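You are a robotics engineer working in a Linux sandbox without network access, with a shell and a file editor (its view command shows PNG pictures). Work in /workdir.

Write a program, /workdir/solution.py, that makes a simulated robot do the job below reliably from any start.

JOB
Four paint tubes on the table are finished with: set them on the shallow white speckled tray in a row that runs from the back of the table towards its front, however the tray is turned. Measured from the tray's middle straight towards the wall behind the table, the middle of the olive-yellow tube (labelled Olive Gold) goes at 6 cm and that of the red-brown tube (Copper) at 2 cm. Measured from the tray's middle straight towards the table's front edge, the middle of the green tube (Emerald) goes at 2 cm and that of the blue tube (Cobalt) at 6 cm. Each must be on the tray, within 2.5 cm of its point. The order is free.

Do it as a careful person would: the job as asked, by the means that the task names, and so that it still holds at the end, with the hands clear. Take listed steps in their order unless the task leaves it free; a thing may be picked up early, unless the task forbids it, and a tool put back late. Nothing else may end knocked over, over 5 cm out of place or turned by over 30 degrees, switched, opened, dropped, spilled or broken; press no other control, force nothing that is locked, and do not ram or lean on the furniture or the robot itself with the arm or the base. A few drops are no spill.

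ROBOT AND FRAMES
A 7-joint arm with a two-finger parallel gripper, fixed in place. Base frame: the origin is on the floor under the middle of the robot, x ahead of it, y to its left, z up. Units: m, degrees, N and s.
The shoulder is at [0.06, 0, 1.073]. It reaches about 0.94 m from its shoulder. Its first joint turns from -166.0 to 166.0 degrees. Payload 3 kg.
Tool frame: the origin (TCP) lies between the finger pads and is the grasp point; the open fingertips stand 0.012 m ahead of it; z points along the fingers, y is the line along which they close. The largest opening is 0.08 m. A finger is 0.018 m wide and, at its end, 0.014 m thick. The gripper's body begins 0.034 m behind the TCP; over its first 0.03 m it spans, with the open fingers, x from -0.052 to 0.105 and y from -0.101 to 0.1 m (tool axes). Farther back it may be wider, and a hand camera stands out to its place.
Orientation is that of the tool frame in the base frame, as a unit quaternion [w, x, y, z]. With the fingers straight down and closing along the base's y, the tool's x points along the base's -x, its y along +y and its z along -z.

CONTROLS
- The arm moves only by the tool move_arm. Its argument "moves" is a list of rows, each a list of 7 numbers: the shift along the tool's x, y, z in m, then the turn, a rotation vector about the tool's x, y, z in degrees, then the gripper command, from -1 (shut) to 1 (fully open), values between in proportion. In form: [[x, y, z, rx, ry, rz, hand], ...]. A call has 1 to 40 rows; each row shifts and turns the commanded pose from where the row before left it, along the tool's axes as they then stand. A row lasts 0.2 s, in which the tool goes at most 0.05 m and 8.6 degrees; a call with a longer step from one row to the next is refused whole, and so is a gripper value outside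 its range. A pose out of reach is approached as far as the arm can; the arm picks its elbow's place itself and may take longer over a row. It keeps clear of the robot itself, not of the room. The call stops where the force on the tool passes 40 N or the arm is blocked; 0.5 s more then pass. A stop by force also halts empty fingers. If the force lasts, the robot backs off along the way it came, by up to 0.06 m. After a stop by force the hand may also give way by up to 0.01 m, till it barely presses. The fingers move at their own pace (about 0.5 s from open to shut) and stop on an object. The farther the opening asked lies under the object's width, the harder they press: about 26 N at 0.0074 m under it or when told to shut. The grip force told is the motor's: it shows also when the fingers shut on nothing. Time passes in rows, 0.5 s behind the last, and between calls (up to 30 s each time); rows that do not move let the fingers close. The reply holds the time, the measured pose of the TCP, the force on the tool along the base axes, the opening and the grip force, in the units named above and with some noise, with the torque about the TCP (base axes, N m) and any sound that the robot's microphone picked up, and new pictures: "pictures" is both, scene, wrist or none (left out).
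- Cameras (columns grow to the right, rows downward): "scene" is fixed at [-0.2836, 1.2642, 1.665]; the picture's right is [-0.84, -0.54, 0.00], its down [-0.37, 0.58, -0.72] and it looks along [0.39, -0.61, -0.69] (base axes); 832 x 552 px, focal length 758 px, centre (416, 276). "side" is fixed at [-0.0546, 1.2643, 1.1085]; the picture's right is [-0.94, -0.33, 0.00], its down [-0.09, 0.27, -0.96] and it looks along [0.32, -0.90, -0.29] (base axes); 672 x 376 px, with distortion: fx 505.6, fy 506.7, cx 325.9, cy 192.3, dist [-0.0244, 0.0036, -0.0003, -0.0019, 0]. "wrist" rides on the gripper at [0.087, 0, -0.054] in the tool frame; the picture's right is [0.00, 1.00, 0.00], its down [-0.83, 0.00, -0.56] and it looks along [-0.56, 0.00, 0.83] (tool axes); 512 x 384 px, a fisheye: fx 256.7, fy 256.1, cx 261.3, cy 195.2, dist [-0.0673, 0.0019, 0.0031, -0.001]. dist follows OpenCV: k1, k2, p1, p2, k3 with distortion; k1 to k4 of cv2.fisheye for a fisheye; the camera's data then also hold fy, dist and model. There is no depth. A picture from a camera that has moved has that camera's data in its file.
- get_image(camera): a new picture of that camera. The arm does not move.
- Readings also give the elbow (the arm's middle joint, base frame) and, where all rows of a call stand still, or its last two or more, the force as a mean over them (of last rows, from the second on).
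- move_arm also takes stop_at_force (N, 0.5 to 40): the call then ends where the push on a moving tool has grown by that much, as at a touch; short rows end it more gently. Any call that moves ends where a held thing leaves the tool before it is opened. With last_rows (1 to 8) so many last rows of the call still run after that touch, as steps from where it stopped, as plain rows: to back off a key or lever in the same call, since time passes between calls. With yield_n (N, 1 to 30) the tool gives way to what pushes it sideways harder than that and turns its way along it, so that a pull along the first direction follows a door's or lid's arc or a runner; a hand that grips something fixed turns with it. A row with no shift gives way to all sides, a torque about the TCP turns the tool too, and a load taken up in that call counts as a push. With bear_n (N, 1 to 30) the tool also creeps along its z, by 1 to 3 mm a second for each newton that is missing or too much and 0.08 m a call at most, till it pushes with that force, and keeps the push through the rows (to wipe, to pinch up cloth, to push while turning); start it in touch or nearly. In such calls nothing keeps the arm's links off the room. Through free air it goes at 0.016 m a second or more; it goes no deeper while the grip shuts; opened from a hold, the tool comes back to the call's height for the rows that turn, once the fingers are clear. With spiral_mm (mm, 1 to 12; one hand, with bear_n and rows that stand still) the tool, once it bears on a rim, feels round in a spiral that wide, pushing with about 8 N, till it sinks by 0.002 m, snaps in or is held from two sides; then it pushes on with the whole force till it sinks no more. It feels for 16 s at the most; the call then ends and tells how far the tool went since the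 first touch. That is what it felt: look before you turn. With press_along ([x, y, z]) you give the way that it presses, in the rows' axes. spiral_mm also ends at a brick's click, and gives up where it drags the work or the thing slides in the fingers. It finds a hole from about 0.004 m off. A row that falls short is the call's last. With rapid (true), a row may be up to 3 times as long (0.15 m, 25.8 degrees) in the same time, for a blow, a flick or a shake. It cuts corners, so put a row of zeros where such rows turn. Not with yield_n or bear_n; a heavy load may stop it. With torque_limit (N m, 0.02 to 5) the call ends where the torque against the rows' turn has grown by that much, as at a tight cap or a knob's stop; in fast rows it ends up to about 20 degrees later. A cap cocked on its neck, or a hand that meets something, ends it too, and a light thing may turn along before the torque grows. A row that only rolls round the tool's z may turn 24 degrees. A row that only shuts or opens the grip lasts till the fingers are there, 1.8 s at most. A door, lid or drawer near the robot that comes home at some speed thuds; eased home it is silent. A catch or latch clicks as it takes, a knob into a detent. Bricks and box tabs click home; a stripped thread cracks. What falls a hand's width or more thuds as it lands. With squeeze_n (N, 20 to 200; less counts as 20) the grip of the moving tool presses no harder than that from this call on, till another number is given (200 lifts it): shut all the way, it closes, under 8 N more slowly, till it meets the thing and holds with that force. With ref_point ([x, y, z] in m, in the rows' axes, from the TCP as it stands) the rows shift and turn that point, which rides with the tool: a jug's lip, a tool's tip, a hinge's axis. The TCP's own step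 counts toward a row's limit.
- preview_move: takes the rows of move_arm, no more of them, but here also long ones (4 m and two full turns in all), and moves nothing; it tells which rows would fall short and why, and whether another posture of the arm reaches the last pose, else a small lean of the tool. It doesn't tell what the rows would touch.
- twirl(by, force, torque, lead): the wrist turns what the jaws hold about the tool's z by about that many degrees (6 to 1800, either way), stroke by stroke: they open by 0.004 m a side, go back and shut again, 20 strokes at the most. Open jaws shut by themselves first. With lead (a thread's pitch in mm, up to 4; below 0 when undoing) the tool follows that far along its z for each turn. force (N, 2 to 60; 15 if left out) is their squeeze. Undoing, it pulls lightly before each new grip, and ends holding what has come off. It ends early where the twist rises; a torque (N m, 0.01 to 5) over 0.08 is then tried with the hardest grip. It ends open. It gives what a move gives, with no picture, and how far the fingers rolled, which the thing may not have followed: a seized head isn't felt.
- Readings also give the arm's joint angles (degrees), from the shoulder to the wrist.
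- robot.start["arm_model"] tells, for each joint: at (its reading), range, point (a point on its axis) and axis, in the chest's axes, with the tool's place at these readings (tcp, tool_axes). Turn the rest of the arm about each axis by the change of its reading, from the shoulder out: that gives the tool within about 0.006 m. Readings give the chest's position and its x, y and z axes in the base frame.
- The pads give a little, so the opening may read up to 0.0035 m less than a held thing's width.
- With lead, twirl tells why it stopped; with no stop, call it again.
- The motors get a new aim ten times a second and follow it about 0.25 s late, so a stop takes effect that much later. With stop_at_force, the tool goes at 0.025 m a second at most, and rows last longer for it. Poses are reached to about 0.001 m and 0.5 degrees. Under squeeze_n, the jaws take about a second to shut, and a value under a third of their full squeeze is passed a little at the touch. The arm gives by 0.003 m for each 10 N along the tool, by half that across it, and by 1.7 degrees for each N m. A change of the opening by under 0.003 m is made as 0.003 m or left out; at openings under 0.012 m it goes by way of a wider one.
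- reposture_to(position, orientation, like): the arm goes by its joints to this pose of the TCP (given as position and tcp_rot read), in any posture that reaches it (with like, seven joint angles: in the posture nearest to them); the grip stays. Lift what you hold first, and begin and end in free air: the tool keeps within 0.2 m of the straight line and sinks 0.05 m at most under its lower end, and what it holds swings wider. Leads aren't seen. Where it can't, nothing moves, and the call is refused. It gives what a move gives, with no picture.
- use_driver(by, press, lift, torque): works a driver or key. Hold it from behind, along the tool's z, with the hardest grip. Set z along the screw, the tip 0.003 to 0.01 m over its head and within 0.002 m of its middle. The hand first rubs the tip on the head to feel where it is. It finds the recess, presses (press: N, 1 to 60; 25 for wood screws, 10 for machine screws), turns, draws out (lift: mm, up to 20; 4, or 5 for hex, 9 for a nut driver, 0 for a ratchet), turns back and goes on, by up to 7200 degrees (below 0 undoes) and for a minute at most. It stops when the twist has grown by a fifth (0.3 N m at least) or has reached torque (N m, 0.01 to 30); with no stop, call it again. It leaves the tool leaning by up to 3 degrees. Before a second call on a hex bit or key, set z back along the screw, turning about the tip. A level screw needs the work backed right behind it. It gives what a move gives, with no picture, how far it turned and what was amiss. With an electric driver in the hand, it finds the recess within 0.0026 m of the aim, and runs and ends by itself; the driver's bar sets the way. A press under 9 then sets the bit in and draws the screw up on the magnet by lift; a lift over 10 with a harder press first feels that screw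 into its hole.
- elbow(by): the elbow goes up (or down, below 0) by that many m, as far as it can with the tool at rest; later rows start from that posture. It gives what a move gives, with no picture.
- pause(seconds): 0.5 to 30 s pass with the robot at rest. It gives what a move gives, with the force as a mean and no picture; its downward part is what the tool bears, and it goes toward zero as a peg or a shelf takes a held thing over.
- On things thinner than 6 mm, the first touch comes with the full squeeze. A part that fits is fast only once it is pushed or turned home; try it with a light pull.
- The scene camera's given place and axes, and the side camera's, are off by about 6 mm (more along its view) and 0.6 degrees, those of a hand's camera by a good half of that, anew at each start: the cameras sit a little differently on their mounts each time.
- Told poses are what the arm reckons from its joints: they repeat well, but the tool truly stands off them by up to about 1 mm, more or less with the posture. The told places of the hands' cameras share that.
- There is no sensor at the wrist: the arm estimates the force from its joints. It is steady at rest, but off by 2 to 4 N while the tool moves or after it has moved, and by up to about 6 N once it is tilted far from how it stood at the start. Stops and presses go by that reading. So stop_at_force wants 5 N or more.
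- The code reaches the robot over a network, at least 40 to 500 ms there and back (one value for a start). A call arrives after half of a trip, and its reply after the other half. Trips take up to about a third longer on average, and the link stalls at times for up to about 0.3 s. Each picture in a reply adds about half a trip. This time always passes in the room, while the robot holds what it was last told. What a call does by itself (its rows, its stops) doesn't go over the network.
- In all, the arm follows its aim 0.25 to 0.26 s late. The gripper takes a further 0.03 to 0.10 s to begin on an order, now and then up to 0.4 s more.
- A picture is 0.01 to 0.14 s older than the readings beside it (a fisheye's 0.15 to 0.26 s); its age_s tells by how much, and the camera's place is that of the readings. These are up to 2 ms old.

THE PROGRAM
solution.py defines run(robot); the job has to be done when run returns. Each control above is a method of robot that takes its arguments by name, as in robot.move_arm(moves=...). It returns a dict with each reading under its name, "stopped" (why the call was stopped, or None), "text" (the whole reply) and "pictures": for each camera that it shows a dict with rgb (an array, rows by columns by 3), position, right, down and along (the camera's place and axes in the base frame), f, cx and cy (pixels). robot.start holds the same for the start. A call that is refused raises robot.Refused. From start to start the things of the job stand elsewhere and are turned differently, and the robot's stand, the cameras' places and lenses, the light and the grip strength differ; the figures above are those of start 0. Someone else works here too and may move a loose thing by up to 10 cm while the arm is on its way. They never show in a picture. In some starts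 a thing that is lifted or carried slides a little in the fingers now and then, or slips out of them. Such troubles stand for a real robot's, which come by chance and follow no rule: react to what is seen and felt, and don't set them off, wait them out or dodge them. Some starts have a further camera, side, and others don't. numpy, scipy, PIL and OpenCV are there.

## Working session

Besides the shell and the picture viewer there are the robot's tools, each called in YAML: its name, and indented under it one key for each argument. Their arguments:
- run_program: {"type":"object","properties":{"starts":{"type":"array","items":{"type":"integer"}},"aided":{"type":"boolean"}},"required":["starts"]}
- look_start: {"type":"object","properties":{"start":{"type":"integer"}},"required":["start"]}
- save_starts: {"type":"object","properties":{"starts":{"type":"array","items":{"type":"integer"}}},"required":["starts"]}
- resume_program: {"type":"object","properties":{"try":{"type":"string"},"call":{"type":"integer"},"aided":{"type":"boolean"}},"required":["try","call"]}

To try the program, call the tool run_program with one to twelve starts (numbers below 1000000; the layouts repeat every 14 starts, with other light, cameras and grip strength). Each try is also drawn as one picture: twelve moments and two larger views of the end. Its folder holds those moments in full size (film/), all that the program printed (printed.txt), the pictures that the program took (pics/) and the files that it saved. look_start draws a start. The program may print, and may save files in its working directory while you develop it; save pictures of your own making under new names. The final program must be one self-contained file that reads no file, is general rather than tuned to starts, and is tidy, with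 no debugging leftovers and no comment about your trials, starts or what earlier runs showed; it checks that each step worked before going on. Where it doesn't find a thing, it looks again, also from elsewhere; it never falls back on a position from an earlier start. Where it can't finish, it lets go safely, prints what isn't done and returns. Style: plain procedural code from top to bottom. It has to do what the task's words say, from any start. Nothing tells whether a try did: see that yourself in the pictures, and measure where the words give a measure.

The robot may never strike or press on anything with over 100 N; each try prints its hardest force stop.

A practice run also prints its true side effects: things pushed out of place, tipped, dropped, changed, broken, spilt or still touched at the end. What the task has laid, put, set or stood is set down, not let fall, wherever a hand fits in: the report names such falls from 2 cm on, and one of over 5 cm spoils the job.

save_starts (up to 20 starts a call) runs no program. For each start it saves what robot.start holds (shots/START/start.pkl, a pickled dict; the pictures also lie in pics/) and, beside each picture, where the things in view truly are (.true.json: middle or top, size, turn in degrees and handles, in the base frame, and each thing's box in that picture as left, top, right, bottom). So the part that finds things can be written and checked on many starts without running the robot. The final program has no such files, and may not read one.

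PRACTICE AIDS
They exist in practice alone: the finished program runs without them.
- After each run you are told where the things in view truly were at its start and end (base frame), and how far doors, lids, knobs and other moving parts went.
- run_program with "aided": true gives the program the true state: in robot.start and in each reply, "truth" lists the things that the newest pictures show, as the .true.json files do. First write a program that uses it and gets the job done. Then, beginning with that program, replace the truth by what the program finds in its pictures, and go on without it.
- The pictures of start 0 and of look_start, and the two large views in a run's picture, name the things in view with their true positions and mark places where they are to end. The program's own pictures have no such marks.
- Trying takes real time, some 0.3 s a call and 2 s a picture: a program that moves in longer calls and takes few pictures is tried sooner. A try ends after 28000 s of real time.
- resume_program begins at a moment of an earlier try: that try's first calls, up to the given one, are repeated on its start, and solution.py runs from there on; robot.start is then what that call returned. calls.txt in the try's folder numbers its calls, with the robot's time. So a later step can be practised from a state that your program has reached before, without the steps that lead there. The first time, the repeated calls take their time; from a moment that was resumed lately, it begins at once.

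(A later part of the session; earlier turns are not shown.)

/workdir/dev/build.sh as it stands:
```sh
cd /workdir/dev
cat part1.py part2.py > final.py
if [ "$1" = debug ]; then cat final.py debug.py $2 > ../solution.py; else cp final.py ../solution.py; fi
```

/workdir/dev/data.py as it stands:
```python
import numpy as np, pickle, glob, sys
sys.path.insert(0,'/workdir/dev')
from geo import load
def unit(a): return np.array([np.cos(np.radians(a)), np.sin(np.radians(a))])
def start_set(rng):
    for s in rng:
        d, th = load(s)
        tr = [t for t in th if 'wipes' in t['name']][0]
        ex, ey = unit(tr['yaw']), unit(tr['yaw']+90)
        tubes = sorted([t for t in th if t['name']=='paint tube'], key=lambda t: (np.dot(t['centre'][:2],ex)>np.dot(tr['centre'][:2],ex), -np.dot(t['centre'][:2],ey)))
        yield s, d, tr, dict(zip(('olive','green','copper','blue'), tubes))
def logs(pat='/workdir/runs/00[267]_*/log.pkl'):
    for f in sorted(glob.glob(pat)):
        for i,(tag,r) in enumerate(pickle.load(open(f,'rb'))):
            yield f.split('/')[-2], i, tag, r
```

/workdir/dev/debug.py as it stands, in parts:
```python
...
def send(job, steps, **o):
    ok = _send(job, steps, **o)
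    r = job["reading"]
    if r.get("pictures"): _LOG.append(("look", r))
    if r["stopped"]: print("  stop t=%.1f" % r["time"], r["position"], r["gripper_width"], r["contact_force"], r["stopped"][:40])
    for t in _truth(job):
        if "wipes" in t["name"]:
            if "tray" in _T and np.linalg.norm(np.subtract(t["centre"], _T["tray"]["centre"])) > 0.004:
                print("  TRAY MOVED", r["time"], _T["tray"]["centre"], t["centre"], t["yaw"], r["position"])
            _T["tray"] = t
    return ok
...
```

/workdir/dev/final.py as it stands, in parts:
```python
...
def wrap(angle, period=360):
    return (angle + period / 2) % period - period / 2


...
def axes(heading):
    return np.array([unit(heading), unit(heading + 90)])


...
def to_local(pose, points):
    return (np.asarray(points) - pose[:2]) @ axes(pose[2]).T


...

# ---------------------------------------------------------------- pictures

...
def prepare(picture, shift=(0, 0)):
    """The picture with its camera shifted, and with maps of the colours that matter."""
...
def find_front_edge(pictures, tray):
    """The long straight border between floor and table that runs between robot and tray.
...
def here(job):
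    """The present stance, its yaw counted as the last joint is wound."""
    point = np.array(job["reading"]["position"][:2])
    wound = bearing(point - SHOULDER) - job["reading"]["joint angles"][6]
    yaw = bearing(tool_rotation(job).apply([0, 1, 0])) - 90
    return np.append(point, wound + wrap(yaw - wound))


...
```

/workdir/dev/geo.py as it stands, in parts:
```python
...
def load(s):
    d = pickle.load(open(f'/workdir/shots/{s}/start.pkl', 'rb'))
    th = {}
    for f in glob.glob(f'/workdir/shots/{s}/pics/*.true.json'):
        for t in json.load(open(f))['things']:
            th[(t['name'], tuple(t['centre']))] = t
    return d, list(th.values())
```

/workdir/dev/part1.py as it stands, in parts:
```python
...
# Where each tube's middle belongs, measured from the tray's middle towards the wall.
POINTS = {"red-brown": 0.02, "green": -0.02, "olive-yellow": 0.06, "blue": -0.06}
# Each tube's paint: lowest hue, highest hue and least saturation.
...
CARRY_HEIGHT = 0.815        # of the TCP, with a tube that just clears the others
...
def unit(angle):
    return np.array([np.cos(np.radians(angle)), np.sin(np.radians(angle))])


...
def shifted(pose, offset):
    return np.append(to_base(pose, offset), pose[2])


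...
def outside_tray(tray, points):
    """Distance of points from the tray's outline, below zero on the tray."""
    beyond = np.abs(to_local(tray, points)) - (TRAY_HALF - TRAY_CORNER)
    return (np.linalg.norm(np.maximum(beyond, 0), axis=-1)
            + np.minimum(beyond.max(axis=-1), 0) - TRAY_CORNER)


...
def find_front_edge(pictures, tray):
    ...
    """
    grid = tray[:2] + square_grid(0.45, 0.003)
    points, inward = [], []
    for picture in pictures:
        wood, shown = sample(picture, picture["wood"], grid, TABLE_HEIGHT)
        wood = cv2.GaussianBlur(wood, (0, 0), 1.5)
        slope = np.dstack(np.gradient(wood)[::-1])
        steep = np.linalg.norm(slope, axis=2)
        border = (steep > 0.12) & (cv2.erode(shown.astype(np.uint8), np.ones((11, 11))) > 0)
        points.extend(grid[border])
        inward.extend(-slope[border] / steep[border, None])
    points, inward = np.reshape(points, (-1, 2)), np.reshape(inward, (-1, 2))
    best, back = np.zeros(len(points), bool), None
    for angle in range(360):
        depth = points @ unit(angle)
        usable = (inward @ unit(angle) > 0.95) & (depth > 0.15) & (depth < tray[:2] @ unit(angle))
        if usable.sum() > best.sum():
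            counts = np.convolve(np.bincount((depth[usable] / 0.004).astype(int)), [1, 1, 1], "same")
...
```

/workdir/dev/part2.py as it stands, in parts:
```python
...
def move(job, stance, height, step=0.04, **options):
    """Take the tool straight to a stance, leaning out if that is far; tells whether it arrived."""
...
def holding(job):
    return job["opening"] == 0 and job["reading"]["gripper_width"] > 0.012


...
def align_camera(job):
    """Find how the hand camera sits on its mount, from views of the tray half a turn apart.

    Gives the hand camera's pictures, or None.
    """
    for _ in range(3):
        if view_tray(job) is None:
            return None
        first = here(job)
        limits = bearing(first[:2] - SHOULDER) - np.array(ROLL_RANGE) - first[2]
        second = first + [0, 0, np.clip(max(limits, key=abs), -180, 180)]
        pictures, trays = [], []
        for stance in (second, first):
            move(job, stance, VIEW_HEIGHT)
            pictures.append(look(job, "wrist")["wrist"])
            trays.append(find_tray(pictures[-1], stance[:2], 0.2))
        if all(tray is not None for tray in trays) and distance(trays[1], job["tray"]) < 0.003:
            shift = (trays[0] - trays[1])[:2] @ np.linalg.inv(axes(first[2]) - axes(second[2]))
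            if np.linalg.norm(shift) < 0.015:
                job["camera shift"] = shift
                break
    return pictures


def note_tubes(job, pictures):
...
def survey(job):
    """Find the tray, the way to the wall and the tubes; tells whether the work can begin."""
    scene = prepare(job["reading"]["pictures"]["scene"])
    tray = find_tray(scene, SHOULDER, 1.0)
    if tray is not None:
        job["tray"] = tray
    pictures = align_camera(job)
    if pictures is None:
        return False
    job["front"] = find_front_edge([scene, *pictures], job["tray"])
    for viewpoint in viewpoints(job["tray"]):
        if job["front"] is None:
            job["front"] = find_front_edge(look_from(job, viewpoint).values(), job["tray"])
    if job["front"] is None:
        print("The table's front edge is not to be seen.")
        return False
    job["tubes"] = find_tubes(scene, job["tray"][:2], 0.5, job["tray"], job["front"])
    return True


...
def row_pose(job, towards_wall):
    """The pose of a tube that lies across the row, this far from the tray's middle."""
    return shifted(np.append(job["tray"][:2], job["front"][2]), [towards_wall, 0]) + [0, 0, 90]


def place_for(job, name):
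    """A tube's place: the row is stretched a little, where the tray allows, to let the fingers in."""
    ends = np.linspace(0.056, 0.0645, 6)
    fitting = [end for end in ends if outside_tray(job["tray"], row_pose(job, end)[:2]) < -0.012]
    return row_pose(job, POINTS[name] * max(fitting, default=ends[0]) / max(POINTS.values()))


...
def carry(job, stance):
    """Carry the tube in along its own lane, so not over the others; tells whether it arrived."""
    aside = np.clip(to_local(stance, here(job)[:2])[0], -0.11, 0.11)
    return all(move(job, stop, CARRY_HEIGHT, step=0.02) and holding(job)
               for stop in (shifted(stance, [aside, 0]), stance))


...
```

run_program:
  starts: [0]
  aided: true

```text
start 0: the program ran to its end; ended at 145 s after 68 calls; force stops 0; side effects: none; picture: runs/008_start0/film.png
truly, at the start (base frame, m): paint tube middle [0.011, 0.71, 0.767], turned 90.0 degrees; wipes tub lid middle [0.261, 0.633, 0.765], turned 0.0 degrees; paint tube middle [0.392, 0.703, 0.767], turned 93.0 degrees; paint tube middle [0.011, 0.61, 0.767], turned 90.0 degrees; paint tube middle [0.392, 0.606, 0.767], turned 94.0 degrees; tube cap middle [0.354, 0.603, 0.772], turned 94.0 degrees; tube cap middle [0.354, 0.701, 0.772], turned 93.0 degrees; tube cap middle [-0.027, 0.61, 0.772], turned 90.0 degrees
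truly, at the end (base frame, m): paint tube middle [0.26, 0.698, 0.777], turned 88.0 degrees; wipes tub lid middle [0.261, 0.634, 0.765], turned 0.0 degrees; paint tube middle [0.259, 0.655, 0.777], turned 88.0 degrees; paint tube middle [0.261, 0.612, 0.777], turned 89.0 degrees; paint tube middle [0.26, 0.569, 0.777], turned 88.0 degrees; tube cap middle [0.222, 0.613, 0.782], turned 89.0 degrees; tube cap middle [0.221, 0.656, 0.782], turned 88.0 degrees; tube cap middle [0.221, 0.57, 0.782], turned 88.0 degrees; tube cap middle [0.222, 0.699, 0.782], turned 88.0 degrees; mixing flap middle [0.431, 1.009, 0.773], turned to 184.0 degrees (shut 0.0, open 184.0)
truly, parts that move: mixing flap turns from 0 (shut) to 184 (open) degrees: 184 at the start, 184 to 184 on the way, 184 at the end; paper tin lid turns from 0 (shut) to 150 (open) degrees: -0 at the start, -0 to -0 on the way, -0 at the end
survey True shift [ 0.0057 -0.0025] front [ 0.291  0.523 90.036] ['olive-yellow', 'red-brown', 'green', 'blue']
  stop t=46.4 [0.2518, 0.6554, 0.7839] 0.0218 [-1.0, -0.6, 2.2] stopped in row 20: the force on the tool
  stop t=78.3 [0.2531, 0.6128, 0.7849] 0.0216 [-0.7, 0.0, -0.1] stopped in row 17: the force on the tool
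  stop t=110.8 [0.253, 0.6985, 0.784] 0.0216 [-0.1, 0.1, 1.2] stopped in row 19: the force on the tool
  stop t=138.8 [0.2521, 0.569, 0.7837] 0.0218 [-0.8, 0.1, 0.8] stopped in row 20: the force on the tool
Done: all four tubes lie in their places on the tray.
```

```bash
cd /workdir/dev; sed -i 's/    if r\["stopped"\]: print/    if r["stopped"] and not ("force on the tool changed" in r["stopped"] and holding(job) and 0.782 < r["position"][2] < 0.787): print/' debug.py; sh build.sh debug
```

```text
(no output)
```

run_program:
  starts: [6,7,10,11,13,14,15,16,17,18,19,20]
  aided: true

```text
start 6: the program ran to its end; ended at 135 s after 77 calls; force stops 0; side effects: none; picture: runs/009_start6/film.png
truly, at the start (base frame, m): paint tube middle [0.475, 0.53, 0.767], turned 45.0 degrees; wipes tub lid middle [0.554, 0.27, 0.765], turned -45.0 degrees; paint tube middle [0.739, 0.255, 0.767], turned 48.0 degrees; paint tube middle [0.404, 0.459, 0.767], turned 45.0 degrees; paint tube middle [0.671, 0.186, 0.767], turned 49.0 degrees
truly, at the end (base frame, m): paint tube middle [0.6, 0.315, 0.777], turned 46.0 degrees; wipes tub lid middle [0.555, 0.27, 0.765], turned -45.0 degrees; paint tube middle [0.57, 0.285, 0.777], turned 45.0 degrees; paint tube middle [0.539, 0.255, 0.777], turned 45.0 degrees; paint tube middle [0.509, 0.225, 0.777], turned 45.0 degrees; tube cap middle [0.542, 0.312, 0.782], turned 45.0 degrees; tube cap middle [0.512, 0.282, 0.782], turned 45.0 degrees; tube cap middle [0.573, 0.342, 0.782], turned 46.0 degrees; tube cap middle [0.482, 0.252, 0.782], turned 45.0 degrees
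truly, parts that move: mixing flap turns from 0 (shut) to 184 (open) degrees: 184 at the start, 184 to 184 on the way, 184 at the end; paper tin lid turns from 0 (shut) to 150 (open) degrees: -0 at the start, -0 to -0 on the way, -0 at the end
survey True shift [ 0.0031 -0.0005] front [ 0.392  0.334 45.   ] ['red-brown', 'olive-yellow', 'blue', 'green']
  stop t=108.0 [0.6617, 0.1932, 0.8157] 0.0 [0.4, 0.6, -1.3] stopped in row 3: the held thing left th
The blue tube did not get to its goal in this attempt.
Done: all four tubes lie in their places on the tray.

start 7: the program ran to its end; ended at 162 s after 82 calls; force stops 0; side effects: none; picture: runs/009_start7/film.png
truly, at the start (base frame, m): paint tube middle [0.011, 0.71, 0.767], turned 90.0 degrees; wipes tub lid middle [0.214, 0.704, 0.766], turned 0.0 degrees; paint tube middle [0.392, 0.703, 0.767], turned 93.0 degrees; paint tube middle [0.011, 0.61, 0.767], turned 90.0 degrees; paint tube middle [0.392, 0.606, 0.767], turned 94.0 degrees; tube cap middle [-0.027, 0.61, 0.772], turned 90.0 degrees; tube cap middle [0.354, 0.603, 0.772], turned 94.0 degrees; tube cap middle [-0.027, 0.71, 0.772], turned 90.0 degrees; tube cap middle [0.354, 0.701, 0.772], turned 93.0 degrees
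truly, at the end (base frame, m): paint tube middle [0.215, 0.77, 0.778], turned -90.0 degrees; wipes tub lid middle [0.214, 0.704, 0.766], turned 0.0 degrees; paint tube middle [0.214, 0.727, 0.778], turned 90.0 degrees; paint tube middle [0.22, 0.685, 0.778], turned 90.0 degrees; paint tube middle [0.218, 0.642, 0.777], turned 91.0 degrees; tube cap middle [0.182, 0.685, 0.783], turned 90.0 degrees; tube cap middle [0.175, 0.727, 0.783], turned 90.0 degrees; tube cap middle [0.176, 0.77, 0.783], turned -90.0 degrees; tube cap middle [0.179, 0.641, 0.782], turned 91.0 degrees; half pan middle [0.177, 1.044, 0.769], turned 10.0 degrees; half pan middle [0.196, 1.05, 0.768], turned -2.0 degrees; clear plastic bag middle [0.182, 1.07, 0.77]; half pan middle [0.187, 1.07, 0.769], turned 0.0 degrees; mixing flap middle [0.431, 1.009, 0.773], turned to 184.0 degrees (shut 0.0, open 184.0); pan rack spring tab middle [0.383, 1.05, 0.769], turned to -1.3 degrees (shut -5.0, open 12.0); half pan middle [0.166, 1.087, 0.769], turned 30.0 degrees
truly, parts that move: mixing flap turns from 0 (shut) to 184 (open) degrees: 184 at the start, 184 to 184 on the way, 184 at the end; pan rack spring tab turns from -5 (shut) to 12 (open) degrees: -1.3 at the start, -1.3 to -1.3 on the way, -1.3 at the end; pan rack spring tab turns from -5 (shut) to 12 (open) degrees: -1.3 at the start, -1.3 to -1.3 on the way, -1.3 at the end; pan rack spring tab turns from -5 (shut) to 12 (open) degrees: -1.3 at the start, -1.3 to -1.3 on the way, -1.3 at the end; paper tin lid turns from 0 (shut) to 150 (open) degrees: -0 at the start, -0 to -0 on the way, -0 at the end
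survey True shift [-0.0017 -0.0019] front [ 0.137  0.508 90.738] ['red-brown', 'olive-yellow', 'green', 'blue']
  stop t=96.0 [0.0042, 0.7131, 0.8145] 0.0 [0.0, 0.4, -2.0] stopped in row 1: the held thing left th
The olive-yellow tube did not get to its goal in this attempt.
  hover olive-yellow True [2.9000e-02 7.4300e-01 1.7925e+02] moved 0.033 (array([-1.2,  1. ]), np.float64(179.8))
Done: all four tubes lie in their places on the tray.

start 10: the program ran to its end; ended at 159 s after 74 calls; force stops 0; side effects: none; picture: runs/009_start10/film.png
truly, at the start (base frame, m): paint tube middle [0.011, 0.71, 0.767], turned 90.0 degrees; wipes tub lid middle [0.159, 0.679, 0.765], turned 0.0 degrees; paint tube middle [0.392, 0.703, 0.767], turned 93.0 degrees; paint tube middle [0.011, 0.61, 0.767], turned 90.0 degrees; paint tube middle [0.392, 0.606, 0.767], turned 94.0 degrees; tube cap middle [0.354, 0.603, 0.772], turned 94.0 degrees; tube cap middle [0.354, 0.701, 0.772], turned 93.0 degrees; tube cap middle [-0.027, 0.61, 0.772], turned 90.0 degrees; tube cap middle [-0.027, 0.71, 0.772], turned 90.0 degrees
truly, at the end (base frame, m): paint tube middle [0.16, 0.747, 0.777], turned 91.0 degrees; wipes tub lid middle [0.16, 0.68, 0.765], turned 0.0 degrees; paint tube middle [0.159, 0.703, 0.777], turned 92.0 degrees; paint tube middle [0.159, 0.659, 0.777], turned 91.0 degrees; paint tube middle [0.159, 0.617, 0.777], turned 90.0 degrees; tube cap middle [0.121, 0.701, 0.782], turned 92.0 degrees; tube cap middle [0.12, 0.659, 0.782], turned 91.0 degrees; tube cap middle [0.121, 0.617, 0.782], turned 90.0 degrees; tube cap middle [0.122, 0.746, 0.782], turned 91.0 degrees; half pan middle [0.177, 1.044, 0.769], turned 10.0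 degrees; half pan middle [0.196, 1.05, 0.768], turned -2.0 degrees; steel ruler middle [-0.19, 0.81, 0.761], turned 2.0 degrees; pencil middle [-0.17, 0.855, 0.763], turned -3.0 degrees; clear plastic bag middle [0.182, 1.07, 0.77]; half pan middle [0.166, 1.087, 0.769], turned 30.0 degrees
truly, parts that move: mixing flap turns from 0 (shut) to 184 (open) degrees: 184 at the start, 184 to 184 on the way, 184 at the end; paper tin lid turns from 0 (shut) to 150 (open) degrees: -0 at the start, -0 to -0 on the way, -0 at the end
survey True shift [0.0069 0.0032] front [ 0.237  0.514 89.951] ['olive-yellow', 'red-brown', 'green', 'blue']
  hover red-brown True [  0.393   0.705 183.   ] moved 0.001 (array([1., 2.]), np.float64(0.0))
  hover green True [1.20e-02 6.12e-01 1.80e+02] moved 0.001 (array([1.2, 1.8]), np.float64(0.0))
  stop t=65.8 [0.0402, 0.6584, 0.8143] 0.0 [-2.5, -1.1, 2.1] stopped in row 4: the held thing left th
The green tube did not get to its goal in this attempt.
  hover green True [5.2000e-02 6.4800e-01 1.7775e+02] moved 0.001 (array([0.7, 1.8]), np.float64(0.2))
  hover olive-yellow True [1.20e-02 7.12e-01 1.80e+02] moved 0.001 (array([0.9, 2. ]), np.float64(0.0))
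  hover blue True [  0.393   0.608 184.5  ] moved 0.001 (array([0.8, 1.8]), np.float64(-0.5))
Done: all four tubes lie in their places on the tray.

start 11: the program ran to its end; ended at 209 s after 103 calls; force stops 0; side effects: none; picture: runs/009_start11/film.png
truly, at the start (base frame, m): paint tube middle [0.404, 0.459, 0.767], turned 45.0 degrees; wipes tub lid middle [0.546, 0.257, 0.765], turned -45.0 degrees; paint tube middle [0.668, 0.185, 0.767], turned 48.0 degrees; paint tube middle [0.333, 0.388, 0.767], turned 45.0 degrees; paint tube middle [0.6, 0.116, 0.767], turned 50.0 degrees; tube cap middle [0.571, 0.141, 0.772], turned 50.0 degrees; tube cap middle [0.64, 0.21, 0.772], turned 48.0 degrees
truly, at the end (base frame, m): paint tube middle [0.59, 0.301, 0.777], turned -135.0 degrees; wipes tub lid middle [0.547, 0.257, 0.765], turned -45.0 degrees; paint tube middle [0.561, 0.27, 0.777], turned 45.0 degrees; paint tube middle [0.53, 0.24, 0.777], turned 45.0 degrees; paint tube middle [0.499, 0.209, 0.777], turned 46.0 degrees; tube cap middle [0.534, 0.297, 0.782], turned 45.0 degrees; tube cap middle [0.503, 0.267, 0.782], turned 45.0 degrees; tube cap middle [0.563, 0.328, 0.782], turned -135.0 degrees; tube cap middle [0.472, 0.236, 0.782], turned 46.0 degrees; mixing flap middle [0.912, 0.374, 0.773], turned to 184.0 degrees (shut 0.0, open 184.0); half pan middle [0.757, 0.578, 0.769], turned -35.0 degrees; half pan middle [0.775, 0.569, 0.768], turned -47.0 degrees; clear plastic bag middle [0.779, 0.593, 0.77]
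truly, parts that move: mixing flap turns from 0 (shut) to 184 (open) degrees: 184 at the start, 184 to 184 on the way, 184 at the end; paper tin lid turns from 0 (shut) to 150 (open) degrees: -0 at the start, -0 to -0 on the way, -0 at the end
survey True shift [ 0.0057 -0.0004] front [ 0.485  0.095 45.   ] ['olive-yellow', 'green', 'red-brown', 'blue']
  stop t=67.6 [0.4133, 0.3424, 0.8145] 0.0 [-1.2, 1.5, 0.1] stopped in row 6: the held thing left th
The green tube did not get to its goal in this attempt.
  hover olive-yellow True [  0.404   0.457 135.   ] moved 0.018 (array([ 1.3, -1.6]), np.float64(0.0))
  stop t=121.7 [0.4609, 0.418, 0.8151] 0.0 [-0.6, 1.9, -0.5] stopped in row 5: the held thing left th
The olive-yellow tube did not get to its goal in this attempt.
  hover blue True [5.9900e-01 1.1400e-01 1.3875e+02] moved 0.002 (array([ 0.8, -1.9]), np.float64(1.2))
  stop t=170.7 [0.592, 0.1211, 0.8157] 0.0 [0.6, -1.0, -2.4] stopped in row 3: the held thing left th
The blue tube did not get to its goal in this attempt.
Done: all four tubes lie in their places on the tray.

start 13: the program ran to its end; ended at 142 s after 64 calls; force stops 0; side effects: none; picture: runs/009_start13/film.png
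truly, at the start (base frame, m): paint tube middle [0.061, 0.66, 0.767], turned 90.0 degrees; wipes tub lid middle [0.25, 0.576, 0.765], turned 0.0 degrees; paint tube middle [0.442, 0.653, 0.767], turned 93.0 degrees; paint tube middle [0.061, 0.56, 0.767], turned 90.0 degrees; paint tube middle [0.442, 0.556, 0.767], turned 94.0 degrees; tube cap middle [0.023, 0.56, 0.772], turned 90.0 degrees; tube cap middle [0.023, 0.66, 0.772], turned 90.0 degrees; tube cap middle [0.404, 0.553, 0.772], turned 94.0 degrees
truly, at the end (base frame, m): paint tube middle [0.251, 0.641, 0.777], turned 90.0 degrees; wipes tub lid middle [0.25, 0.576, 0.765], turned 0.0 degrees; paint tube middle [0.25, 0.597, 0.777], turned 90.0 degrees; paint tube middle [0.249, 0.555, 0.777], turned 89.0 degrees; paint tube middle [0.249, 0.512, 0.777], turned 90.0 degrees; tube cap middle [0.212, 0.597, 0.782], turned 90.0 degrees; tube cap middle [0.21, 0.556, 0.782], turned 89.0 degrees; tube cap middle [0.213, 0.641, 0.782], turned 90.0 degrees; tube cap middle [0.211, 0.513, 0.782], turned 90.0 degrees
truly, parts that move: mixing flap turns from 0 (shut) to 184 (open) degrees: 184 at the start, 184 to 184 on the way, 184 at the end; paper tin lid turns from 0 (shut) to 150 (open) degrees: -0 at the start, -0 to -0 on the way, -0 at the end
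survey True shift [0.0008 0.0005] front [ 0.139  0.441 89.527] ['blue', 'red-brown', 'olive-yellow', 'green']
Done: all four tubes lie in their places on the tray.

start 14: the program ran to its end; ended at 137 s after 68 calls; force stops 0; side effects: none; picture: runs/009_start14/film.png
truly, at the start (base frame, m): paint tube middle [0.011, 0.71, 0.767], turned 90.0 degrees; wipes tub lid middle [0.261, 0.633, 0.765], turned 0.0 degrees; paint tube middle [0.392, 0.703, 0.767], turned 93.0 degrees; paint tube middle [0.011, 0.61, 0.767], turned 90.0 degrees; paint tube middle [0.392, 0.606, 0.767], turned 94.0 degrees; tube cap middle [0.354, 0.603, 0.772], turned 94.0 degrees; tube cap middle [0.354, 0.701, 0.772], turned 93.0 degrees
truly, at the end (base frame, m): paint tube middle [0.261, 0.699, 0.777], turned 92.0 degrees; wipes tub lid middle [0.261, 0.633, 0.765], turned 0.0 degrees; paint tube middle [0.261, 0.656, 0.777], turned 90.0 degrees; paint tube middle [0.263, 0.612, 0.777], turned 92.0 degrees; paint tube middle [0.264, 0.57, 0.777], turned 91.0 degrees; tube cap middle [0.225, 0.611, 0.782], turned 92.0 degrees; tube cap middle [0.223, 0.656, 0.782], turned 90.0 degrees; tube cap middle [0.225, 0.569, 0.782], turned 91.0 degrees; tube cap middle [0.223, 0.698, 0.782], turned 92.0 degrees; mixing flap middle [0.431, 1.009, 0.773], turned to 184.0 degrees (shut 0.0, open 184.0)
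truly, parts that move: mixing flap turns from 0 (shut) to 184 (open) degrees: 184 at the start, 184 to 184 on the way, 184 at the end; paper tin lid turns from 0 (shut) to 150 (open) degrees: -0 at the start, -0 to -0 on the way, -0 at the end
survey True shift [ 0.0031 -0.0001] front [ 0.316  0.532 91.136] ['red-brown', 'olive-yellow', 'green', 'blue']
Done: all four tubes lie in their places on the tray.

start 15: the program ran to its end; ended at 139 s after 84 calls; force stops 0; side effects: none; picture: runs/009_start15/film.png
truly, at the start (base frame, m): paint tube middle [0.011, 0.61, 0.767], turned 90.0 degrees; wipes tub lid middle [0.193, 0.498, 0.765], turned 0.0 degrees; paint tube middle [0.392, 0.603, 0.767], turned 93.0 degrees; paint tube middle [0.011, 0.51, 0.767], turned 90.0 degrees; paint tube middle [0.392, 0.506, 0.767], turned 94.0 degrees; tube cap middle [-0.027, 0.51, 0.772], turned 90.0 degrees; tube cap middle [-0.027, 0.61, 0.772], turned 90.0 degrees; tube cap middle [0.354, 0.503, 0.772], turned 94.0 degrees; steel ruler middle [-0.19, 0.71, 0.761], turned 2.0 degrees; tube cap middle [0.354, 0.601, 0.772], turned 93.0 degrees; pencil middle [-0.17, 0.755, 0.763], turned -3.0 degrees
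truly, at the end (base frame, m): paint tube middle [0.196, 0.565, 0.777], turned 90.0 degrees; wipes tub lid middle [0.193, 0.498, 0.765], turned 0.0 degrees; paint tube middle [0.191, 0.521, 0.777], turned 92.0 degrees; paint tube middle [0.193, 0.479, 0.777], turned 91.0 degrees; paint tube middle [0.2, 0.437, 0.777], turned 90.0 degrees; tube cap middle [0.155, 0.478, 0.782], turned 91.0 degrees; tube cap middle [0.153, 0.52, 0.782], turned 92.0 degrees; tube cap middle [0.162, 0.437, 0.782], turned 90.0 degrees; tube cap middle [0.157, 0.564, 0.782], turned 90.0 degrees
truly, parts that move: mixing flap turns from 0 (shut) to 184 (open) degrees: 184 at the start, 184 to 184 on the way, 184 at the end; paper tin lid turns from 0 (shut) to 150 (open) degrees: -0 at the start, -0 to -0 on the way, -0 at the end
survey True shift [0.0062 0.0036] front [ 0.168  0.406 89.901] ['red-brown', 'blue', 'green', 'olive-yellow']
  hover red-brown True [  0.394   0.605 183.   ] moved 0.015 (array([1.9, 2.3]), np.float64(0.0))
  hover green True [1.2000e-02 5.1200e-01 1.7925e+02] moved 0.021 (array([1.5, 2. ]), np.float64(0.8))
  stop t=58.9 [0.0728, 0.4773, 0.8155] 0.0 [0.8, 0.4, -0.6] stopped in row 4: the held thing left th
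The green tube did not get to its goal in this attempt.
  hover green True [7.0000e-02 4.9200e-01 1.7775e+02] moved 0.021 (array([1.1, 1.9]), np.float64(0.2))
  hover olive-yellow True [1.20e-02 6.12e-01 1.80e+02] moved 0.020 (array([1. , 2.3]), np.float64(0.0))
  hover blue True [  0.393   0.509 184.5  ] moved 0.014 (array([1.5, 2.6]), np.float64(-0.5))
Done: all four tubes lie in their places on the tray.

start 16: the program ran to its end; ended at 193 s after 106 calls; force stops 0; side effects: none; picture: runs/009_start16/film.png
truly, at the start (base frame, m): paint tube middle [0.061, 0.66, 0.767], turned 90.0 degrees; wipes tub lid middle [0.262, 0.581, 0.765], turned 0.0 degrees; paint tube middle [0.442, 0.653, 0.767], turned 93.0 degrees; paint tube middle [0.061, 0.56, 0.767], turned 90.0 degrees; paint tube middle [0.442, 0.556, 0.767], turned 94.0 degrees
truly, at the end (base frame, m): paint tube middle [0.265, 0.645, 0.777], turned -90.0 degrees; wipes tub lid middle [0.262, 0.581, 0.765], turned 0.0 degrees; paint tube middle [0.267, 0.603, 0.777], turned 89.0 degrees; paint tube middle [0.262, 0.561, 0.777], turned 92.0 degrees; paint tube middle [0.264, 0.517, 0.777], turned 91.0 degrees; tube cap middle [0.229, 0.604, 0.782], turned 89.0 degrees; tube cap middle [0.224, 0.559, 0.782], turned 92.0 degrees; tube cap middle [0.227, 0.645, 0.782], turned -90.0 degrees; tube cap middle [0.225, 0.516, 0.782], turned 91.0 degrees
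truly, parts that move: mixing flap turns from 0 (shut) to 184 (open) degrees: 184 at the start, 184 to 184 on the way, 184 at the end; paper tin lid turns from 0 (shut) to 150 (open) degrees: -0 at the start, -0 to -0 on the way, -0 at the end
survey True shift [-0.001   0.0049] front [ 0.291  0.455 89.901] ['green', 'olive-yellow', 'red-brown', 'blue']
  stop t=86.0 [0.0526, 0.6604, 0.8158] 0.0 [-0.7, -0.4, -0.6] stopped in row 3: the held thing left th
The olive-yellow tube did not get to its goal in this attempt.
  stop t=103.7 [0.1032, 0.6623, 0.8154] 0.0 [-0.8, -0.3, 0.7] stopped in row 4: the held thing left th
The olive-yellow tube did not get to its goal in this attempt.
  stop t=150.3 [0.3638, 0.5156, 0.8145] 0.0 [0.7, 0.6, -0.4] stopped in row 5: the held thing left th
The blue tube did not get to its goal in this attempt.
  stop t=164.6 [0.377, 0.5212, 0.8139] 0.0 [-0.5, -0.4, -0.6] stopped in row 2: the held thing left th
The blue tube did not get to its goal in this attempt.
Done: all four tubes lie in their places on the tray.

start 17: the program ran to its end; ended at 174 s after 98 calls; force stops 0; side effects: none; picture: runs/009_start17/film.png
truly, at the start (base frame, m): paint tube middle [0.011, 0.66, 0.767], turned 90.0 degrees; wipes tub lid middle [0.238, 0.58, 0.765], turned 0.0 degrees; paint tube middle [0.392, 0.653, 0.767], turned 93.0 degrees; paint tube middle [0.011, 0.56, 0.767], turned 90.0 degrees; paint tube middle [0.392, 0.556, 0.767], turned 94.0 degrees; tube cap middle [0.354, 0.553, 0.772], turned 94.0 degrees; tube cap middle [0.354, 0.651, 0.772], turned 93.0 degrees; tube cap middle [-0.027, 0.56, 0.772], turned 90.0 degrees
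truly, at the end (base frame, m): paint tube middle [0.238, 0.65, 0.777], turned 90.0 degrees; wipes tub lid middle [0.238, 0.582, 0.765], turned 0.0 degrees; paint tube middle [0.24, 0.605, 0.777], turned 90.0 degrees; paint tube middle [0.238, 0.563, 0.777], turned -90.0 degrees; paint tube middle [0.236, 0.521, 0.777], turned 89.0 degrees; tube cap middle [0.202, 0.606, 0.782], turned 90.0 degrees; tube cap middle [0.199, 0.563, 0.782], turned -90.0 degrees; tube cap middle [0.197, 0.522, 0.782], turned 89.0 degrees; tube cap middle [0.2, 0.65, 0.782], turned 90.0 degrees
truly, parts that move: mixing flap turns from 0 (shut) to 184 (open) degrees: 184 at the start, 184 to 184 on the way, 184 at the end; paper tin lid turns from 0 (shut) to 150 (open) degrees: -0 at the start, -0 to -0 on the way, -0 at the end
survey True shift [ 0.0005 -0.0016] front [ 0.261  0.465 90.289] ['olive-yellow', 'red-brown', 'green', 'blue']
  hover red-brown True [  0.393   0.655 183.75 ] moved 0.015 (array([0.7, 2.4]), np.float64(-0.8))
  hover green True [1.20e-02 5.62e-01 1.80e+02] moved 0.002 (array([0.9, 2.1]), np.float64(0.0))
  stop t=59.1 [0.0065, 0.5628, 0.8152] 0.0 [-0.6, -0.9, 1.1] stopped in row 1: the held thing left th
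The green tube did not get to its goal in this attempt.
  hover olive-yellow True [1.10e-02 6.62e-01 1.80e+02] moved 0.002 (array([0.1, 1.8]), np.float64(0.0))
  stop t=101.5 [0.0009, 0.6611, 0.8156] 0.0 [-2.0, 2.1, 0.0] stopped in row 3: the held thing left th
The olive-yellow tube did not get to its goal in this attempt.
  hover olive-yellow True [1.6000e-02 6.6100e-01 1.8525e+02] moved 0.002 (array([-0.7,  2.3]), np.float64(-0.2))
  hover blue True [  0.393   0.558 184.5  ] moved 0.009 (array([1.4, 2. ]), np.float64(-0.5))
  stop t=148.8 [0.2285, 0.5209, 0.8155] 0.0 [0.0, -0.5, 1.8] stopped in row 6: the held thing left th
The blue tube did not get to its goal in this attempt.
  hover blue True [  0.243   0.524 180.75 ] moved 0.002 (array([0.4, 2.7]), np.float64(-0.8))
Done: all four tubes lie in their places on the tray.

start 18: the program ran to its end; ended at 196 s after 95 calls; force stops 0; side effects: none; picture: runs/009_start18/film.png
truly, at the start (base frame, m): paint tube middle [0.011, 0.66, 0.767], turned 90.0 degrees; wipes tub lid middle [0.138, 0.647, 0.766], turned 0.0 degrees; paint tube middle [0.392, 0.653, 0.767], turned 93.0 degrees; paint tube middle [0.011, 0.56, 0.767], turned 90.0 degrees; paint tube middle [0.392, 0.556, 0.767], turned 94.0 degrees; tube cap middle [-0.027, 0.56, 0.772], turned 90.0 degrees; tube cap middle [-0.027, 0.66, 0.772], turned 90.0 degrees; steel ruler middle [-0.19, 0.76, 0.761], turned 2.0 degrees
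truly, at the end (base frame, m): paint tube middle [0.139, 0.71, 0.778], turned -90.0 degrees; wipes tub lid middle [0.138, 0.647, 0.766], turned 0.0 degrees; paint tube middle [0.139, 0.667, 0.778], turned 88.0 degrees; paint tube middle [0.138, 0.625, 0.778], turned 90.0 degrees; paint tube middle [0.139, 0.581, 0.777], turned 90.0 degrees; tube cap middle [0.1, 0.668, 0.783], turned 88.0 degrees; tube cap middle [0.1, 0.625, 0.783], turned 90.0 degrees; tube cap middle [0.1, 0.711, 0.783], turned -90.0 degrees; tube cap middle [0.1, 0.581, 0.782], turned 90.0 degrees; half pan middle [0.177, 0.994, 0.769], turned 10.0 degrees; steel ruler middle [-0.19, 0.76, 0.761], turned 2.0 degrees; pencil middle [-0.17, 0.805, 0.763], turned -3.0 degrees; half pan middle [0.196, 1.0, 0.768], turned -2.0 degrees; clear plastic bag middle [0.182, 1.02, 0.77]; half pan middle [0.187, 1.02, 0.769], turned 0.0 degrees; watercolour paper sheet middle [-0.15, 0.895, 0.76], its own corners [[-0.238, 0.829, 0.76], [-0.058, 0.836, 0.76], [-0.062, 0.961, 0.76], [-0.242, 0.954, 0.76]], 100% lying open
truly, parts that move: mixing flap turns from 0 (shut) to 184 (open) degrees: 184 at the start, 184 to 184 on the way, 184 at the end; paper tin lid turns from 0 (shut) to 150 (open) degrees: -0 at the start, -0 to -0 on the way, -0 at the end
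survey True shift [0.0009 0.    ] front [7.9000e-02 4.6000e-01 8.9912e+01] ['olive-yellow', 'red-brown', 'green', 'blue']
  stop t=91.8 [0.0036, 0.6587, 0.8157] 0.0 [-1.1, -0.9, -2.6] stopped in row 3: the held thing left th
The olive-yellow tube did not get to its goal in this attempt.
  hover olive-yellow True [2.700e-02 6.380e-01 1.725e+02] moved 0.040 (array([ 1.6, -0.8]), np.float64(179.5))
  stop t=142.6 [0.2961, 0.5704, 0.8147] 0.0 [-0.4, -1.0, -2.8] stopped in row 5: the held thing left th
The blue tube did not get to its goal in this attempt.
  stop t=161.5 [0.2692, 0.5734, 0.815] 0.0 [0.1, -1.3, -1.3] stopped in row 3: the held thing left th
The blue tube did not get to its goal in this attempt.
Done: all four tubes lie in their places on the tray.

start 19: the program ran to its end; ended at 136 s after 80 calls; force stops 0; side effects: none; picture: runs/009_start19/film.png
truly, at the start (base frame, m): paint tube middle [0.011, 0.71, 0.767], turned 90.0 degrees; wipes tub lid middle [0.143, 0.712, 0.766], turned 0.0 degrees; paint tube middle [0.392, 0.703, 0.767], turned 93.0 degrees; paint tube middle [0.011, 0.61, 0.767], turned 90.0 degrees; paint tube middle [0.392, 0.606, 0.767], turned 94.0 degrees; tube cap middle [0.354, 0.603, 0.772], turned 94.0 degrees; tube cap middle [-0.027, 0.61, 0.772], turned 90.0 degrees; tube cap middle [0.354, 0.701, 0.772], turned 93.0 degrees; tube cap middle [-0.027, 0.71, 0.772], turned 90.0 degrees
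truly, at the end (base frame, m): paint tube middle [0.144, 0.779, 0.778], turned 91.0 degrees; wipes tub lid middle [0.143, 0.712, 0.766], turned 0.0 degrees; paint tube middle [0.145, 0.736, 0.778], turned 90.0 degrees; paint tube middle [0.145, 0.691, 0.778], turned 91.0 degrees; paint tube middle [0.146, 0.649, 0.777], turned 91.0 degrees; tube cap middle [0.106, 0.736, 0.783], turned 90.0 degrees; tube cap middle [0.106, 0.691, 0.783], turned 91.0 degrees; tube cap middle [0.106, 0.779, 0.783], turned 91.0 degrees; tube cap middle [0.108, 0.648, 0.782], turned 91.0 degrees; half pan middle [0.177, 1.044, 0.769], turned 10.0 degrees; half pan middle [0.196, 1.05, 0.768], turned -2.0 degrees; steel ruler middle [-0.19, 0.81, 0.761], turned 2.0 degrees; pencil middle [-0.17, 0.855, 0.763], turned -3.0 degrees; clear plastic bag middle [0.182, 1.07, 0.77]; half pan middle [0.166, 1.087, 0.769], turned 30.0 degrees; watercolour paper sheet middle [-0.15, 0.945, 0.76], its own corners [[-0.238, 0.879, 0.76], [-0.058, 0.886, 0.76], [-0.062, 1.011, 0.76], [-0.242, 1.004, 0.76]], 100% lying open
truly, parts that move: mixing flap turns from 0 (shut) to 184 (open) degrees: 184 at the start, 184 to 184 on the way, 184 at the end; paper tin lid turns from 0 (shut) to 150 (open) degrees: -0 at the start, -0 to -0 on the way, -0 at the end
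survey True shift [-0.0013 -0.0023] front [ 0.213  0.518 90.802] ['olive-yellow', 'red-brown', 'green', 'blue']
  stop t=33.4 [0.2487, 0.7349, 0.8155] 0.0 [1.6, -0.1, 0.6] stopped in row 8: the held thing left th
The red-brown tube did not get to its goal in this attempt.
Done: all four tubes lie in their places on the tray.

start 20: the program ran to its end; ended at 129 s after 68 calls; force stops 0; side effects: none; picture: runs/009_start20/film.png
truly, at the start (base frame, m): paint tube middle [0.475, 0.53, 0.767], turned 45.0 degrees; wipes tub lid middle [0.554, 0.27, 0.765], turned -45.0 degrees; paint tube middle [0.739, 0.255, 0.767], turned 48.0 degrees; paint tube middle [0.404, 0.459, 0.767], turned 45.0 degrees; paint tube middle [0.671, 0.186, 0.767], turned 49.0 degrees; tube cap middle [0.641, 0.211, 0.772], turned 49.0 degrees
truly, at the end (base frame, m): paint tube middle [0.598, 0.317, 0.777], turned 45.0 degrees; wipes tub lid middle [0.555, 0.27, 0.765], turned -45.0 degrees; paint tube middle [0.568, 0.288, 0.777], turned 45.0 degrees; paint tube middle [0.539, 0.256, 0.777], turned 45.0 degrees; paint tube middle [0.51, 0.226, 0.777], turned 44.0 degrees; tube cap middle [0.512, 0.283, 0.782], turned 45.0 degrees; tube cap middle [0.541, 0.315, 0.782], turned 45.0 degrees; tube cap middle [0.483, 0.254, 0.782], turned 44.0 degrees; tube cap middle [0.571, 0.344, 0.782], turned 45.0 degrees
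truly, parts that move: mixing flap turns from 0 (shut) to 184 (open) degrees: 184 at the start, 184 to 184 on the way, 184 at the end; paper tin lid turns from 0 (shut) to 150 (open) degrees: -0 at the start, -0 to -0 on the way, -0 at the end
survey True shift [-0.0025  0.0007] front [ 0.471  0.254 45.027] ['red-brown', 'blue', 'green', 'olive-yellow']
Done: all four tubes lie in their places on the tray.
```

```bash
cd /workdir/dev; cat > eval_edge.py <<'EOF'
from data import *
import final as S, pickle, glob, re
np.set_printoptions(precision=4,suppress=True,linewidth=200)
for f in sorted(glob.glob('/workdir/runs/00[89]_*/log.pkl')):
    L=pickle.load(open(f,'rb'))
    txt=open(f.replace('log.pkl','printed.txt')).read()
    shift=np.array([float(x) for x in re.search(r'shift \[(.*?)\]',txt).group(1).split()])
    th=L[0][1]['truth']; T=[t for t in th if 'wipes' in t['name']][0]
    tray=np.array([*T['centre'][:2],T['yaw']+90])
    edge=sorted(S.to_local(tray,t['centre'][:2])[0] for t in th if t['name']=='paint tube')[1]-0.10
    rs=[r for tag,r in L[1:] if list(r['pictures'])==['wrist']][:2]
    pics=[S.prepare(r['pictures']['wrist'],shift@S.axes(S.here({'reading':r})[2])) for r in rs]
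    out=[]
    for P in (pics,pics[:1],pics[1:]):
        fr=S.find_front_edge(P,tray)
        out.append(None if fr is None else np.array([-S.to_local(fr,tray[:2])[0],S.wrap(fr[2]-tray[2])]))
    print(f.split('/')[-2],'green-0.1: %.4f'%edge,out)
EOF
python3 eval_edge.py
```

```text
008_start0 green-0.1: -0.1230 [array([-0.126 ,  0.0555]), array([-0.126 ,  0.2026]), array([-0.1269,  0.3458])]
009_start10 green-0.1: -0.1690 [array([-0.1651, -0.1115]), array([-0.1648, -0.199 ]), array([-0.1655, -0.718 ])]
009_start11 green-0.1: -0.1580 [array([-0.1584, -0.442 ]), array([-0.1581, -0.4401]), array([-0.1591,  0.0068])]
009_start13 green-0.1: -0.1160 [array([-0.1137, -0.1687]), array([-0.1141, -0.2831]), array([-0.1124, -0.7532])]
009_start14 green-0.1: -0.1230 [array([-0.121 , -0.2035]), array([-0.1207, -0.0826]), array([-0.1203, -0.2572])]
009_start15 green-0.1: -0.0880 [array([-0.084 , -0.0269]), array([-0.0842, -0.1335]), array([-0.0997,  6.3293])]
009_start16 green-0.1: -0.1210 [array([-0.1202, -0.0317]), array([-0.1202, -0.1365]), array([-0.1205, -0.3746])]
009_start17 green-0.1: -0.1200 [array([-0.1173, -0.025 ]), array([-0.1177, -0.2424]), array([-0.1178, -0.7012])]
009_start18 green-0.1: -0.1870 [array([-0.1866,  0.1392]), array([-0.1867,  0.2735]), None]
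009_start19 green-0.1: -0.2020 [array([-0.1953,  0.0462]), array([-0.1954,  0.2333]), None]
009_start20 green-0.1: -0.0724 [array([-0.0729, -0.504 ]), None, array([-0.0996, 11.5832])]
009_start6 green-0.1: -0.0724 [array([-0.0725, -0.1806]), None, None]
009_start7 green-0.1: -0.1940 [array([-0.1917,  0.404 ]), array([-0.1921,  0.1026]), array([-0.1898, -0.6678])]
```

View /workdir/runs/009_start20/film.png

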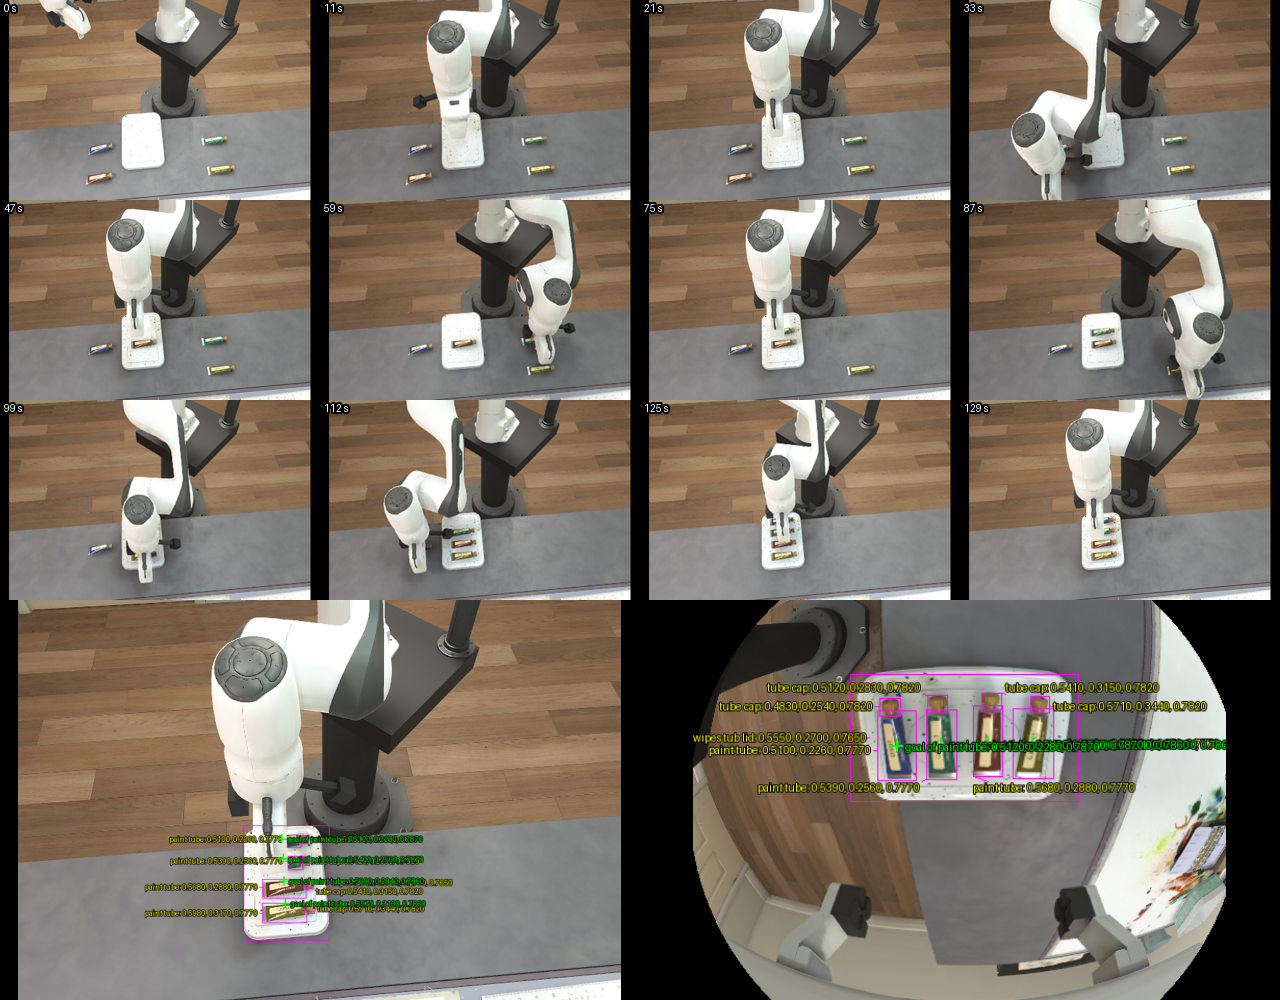

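```bash
cd /workdir/dev; python3 - <<'EOF'
s=open('part1.py').read()
s=s.replace('''POINTS = {"red-brown": 0.02, "green": -0.02, "olive-yellow": 0.06, "blue": -0.06}''',
'''POINTS = {"blue": -0.06, "green": -0.02, "red-brown": 0.02, "olive-yellow": 0.06}''')
s=s.replace('''        border = (steep > 0.12) & (cv2.erode(shown.astype(np.uint8), np.ones((11, 11))) > 0)
''','''        shown &= outside_tray(tray, grid) > 0  # the tray may stand out over the edge
        border = (steep > 0.12) & (cv2.erode(shown.astype(np.uint8), np.ones((11, 11))) > 0)
''')
open('part1.py','w').write(s)
s=open('part2.py').read()
s=s.replace('''                job["camera shift"] = shift
                break
''','''                job["camera shift"] = shift
                for picture, stance in zip(pictures, (second, first)):
                    picture["position"][:2] += shift @ axes(stance[2])
                break
''')
s=s.replace('''    job["front"] = find_front_edge([scene, *pictures], job["tray"])
''','''    job["front"] = find_front_edge(pictures, job["tray"])
''')
s=s.replace('''    """A tube's place: the row is stretched a little, where the tray allows, to let the fingers in."""
    ends = np.linspace(0.056, 0.0645, 6)
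    fitting = [end for end in ends if outside_tray(job["tray"], row_pose(job, end)[:2]) < -0.012]
    return row_pose(job, POINTS[name] * max(fitting, default=ends[0]) / max(POINTS.values()))
''','''    """Where a tube is set down: within a few millimetres of its point.

    The row is stretched, as far as the tray allows, to let the fingers in between the tubes,
    and set back where the front tube would press on a part of the tray that overhangs.
    """
    ends = np.linspace(0.056, 0.0645, 6)
    end = max((end for end in ends if outside_tray(job["tray"], row_pose(job, end)[:2]) < -0.012), default=ends[0])
    setback = np.clip(0.014 - to_local(job["front"], row_pose(job, -end)[:2])[0], 0, 0.006)
    return row_pose(job, POINTS[name] * end / max(POINTS.values()) + setback)
''')
s=s.replace('''    """Carry the tube in along its own lane, so not over the others; tells whether it arrived."""
    aside = np.clip(to_local(stance, here(job)[:2])[0], -0.11, 0.11)
    return all(move(job, stop, CARRY_HEIGHT, step=0.02) and holding(job)
               for stop in (shifted(stance, [aside, 0]), stance))
''','''    """Carry the tube low, in from the side and clear of the table's edge; tells whether it arrived."""
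    entry = shifted(stance, [np.clip(to_local(stance, here(job)[:2])[0], -0.11, 0.11), 0])
    entry[:2] += max(0.07 - to_local(job["front"], entry[:2])[0], 0) * unit(job["front"][2])
    return all(move(job, stop, CARRY_HEIGHT, step=0.02) and holding(job) for stop in (entry, stance))
''')
open('part2.py','w').write(s)
EOF
sh build.sh debug; python3 eval_edge.py
```

```text
008_start0 green-0.1: -0.1230 [array([-0.126 ,  0.0555]), array([-0.126 ,  0.2026]), array([-0.1269,  0.3458])]
009_start10 green-0.1: -0.1690 [array([-0.1651, -0.1115]), array([-0.1648, -0.199 ]), array([-0.1655, -0.718 ])]
009_start11 green-0.1: -0.1580 [array([-0.1584, -0.442 ]), array([-0.1581, -0.4401]), array([-0.1591,  0.0068])]
009_start13 green-0.1: -0.1160 [array([-0.114 ,  0.0312]), array([-0.115 , -0.5236]), array([-0.1165,  0.9565])]
009_start14 green-0.1: -0.1230 [array([-0.121 , -0.2035]), array([-0.1207, -0.0826]), array([-0.1203, -0.2572])]
009_start15 green-0.1: -0.0880 [array([-0.0847, -0.2825]), None, None]
009_start16 green-0.1: -0.1210 [array([-0.1202, -0.0317]), array([-0.1202, -0.1365]), array([-0.1205, -0.3746])]
009_start17 green-0.1: -0.1200 [array([-0.1198, -0.1306]), array([-0.1193, -0.3261]), array([-0.12  ,  0.1897])]
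009_start18 green-0.1: -0.1870 [array([-0.1866,  0.1392]), array([-0.1867,  0.2735]), None]
009_start19 green-0.1: -0.2020 [array([-0.1953,  0.0462]), array([-0.1954,  0.2333]), None]
009_start20 green-0.1: -0.0724 [array([-0.073 , -0.4718]), None, None]
009_start6 green-0.1: -0.0724 [array([-0.0731, -0.4278]), None, None]
009_start7 green-0.1: -0.1940 [array([-0.1917,  0.404 ]), array([-0.1921,  0.1026]), array([-0.1898, -0.6678])]
```

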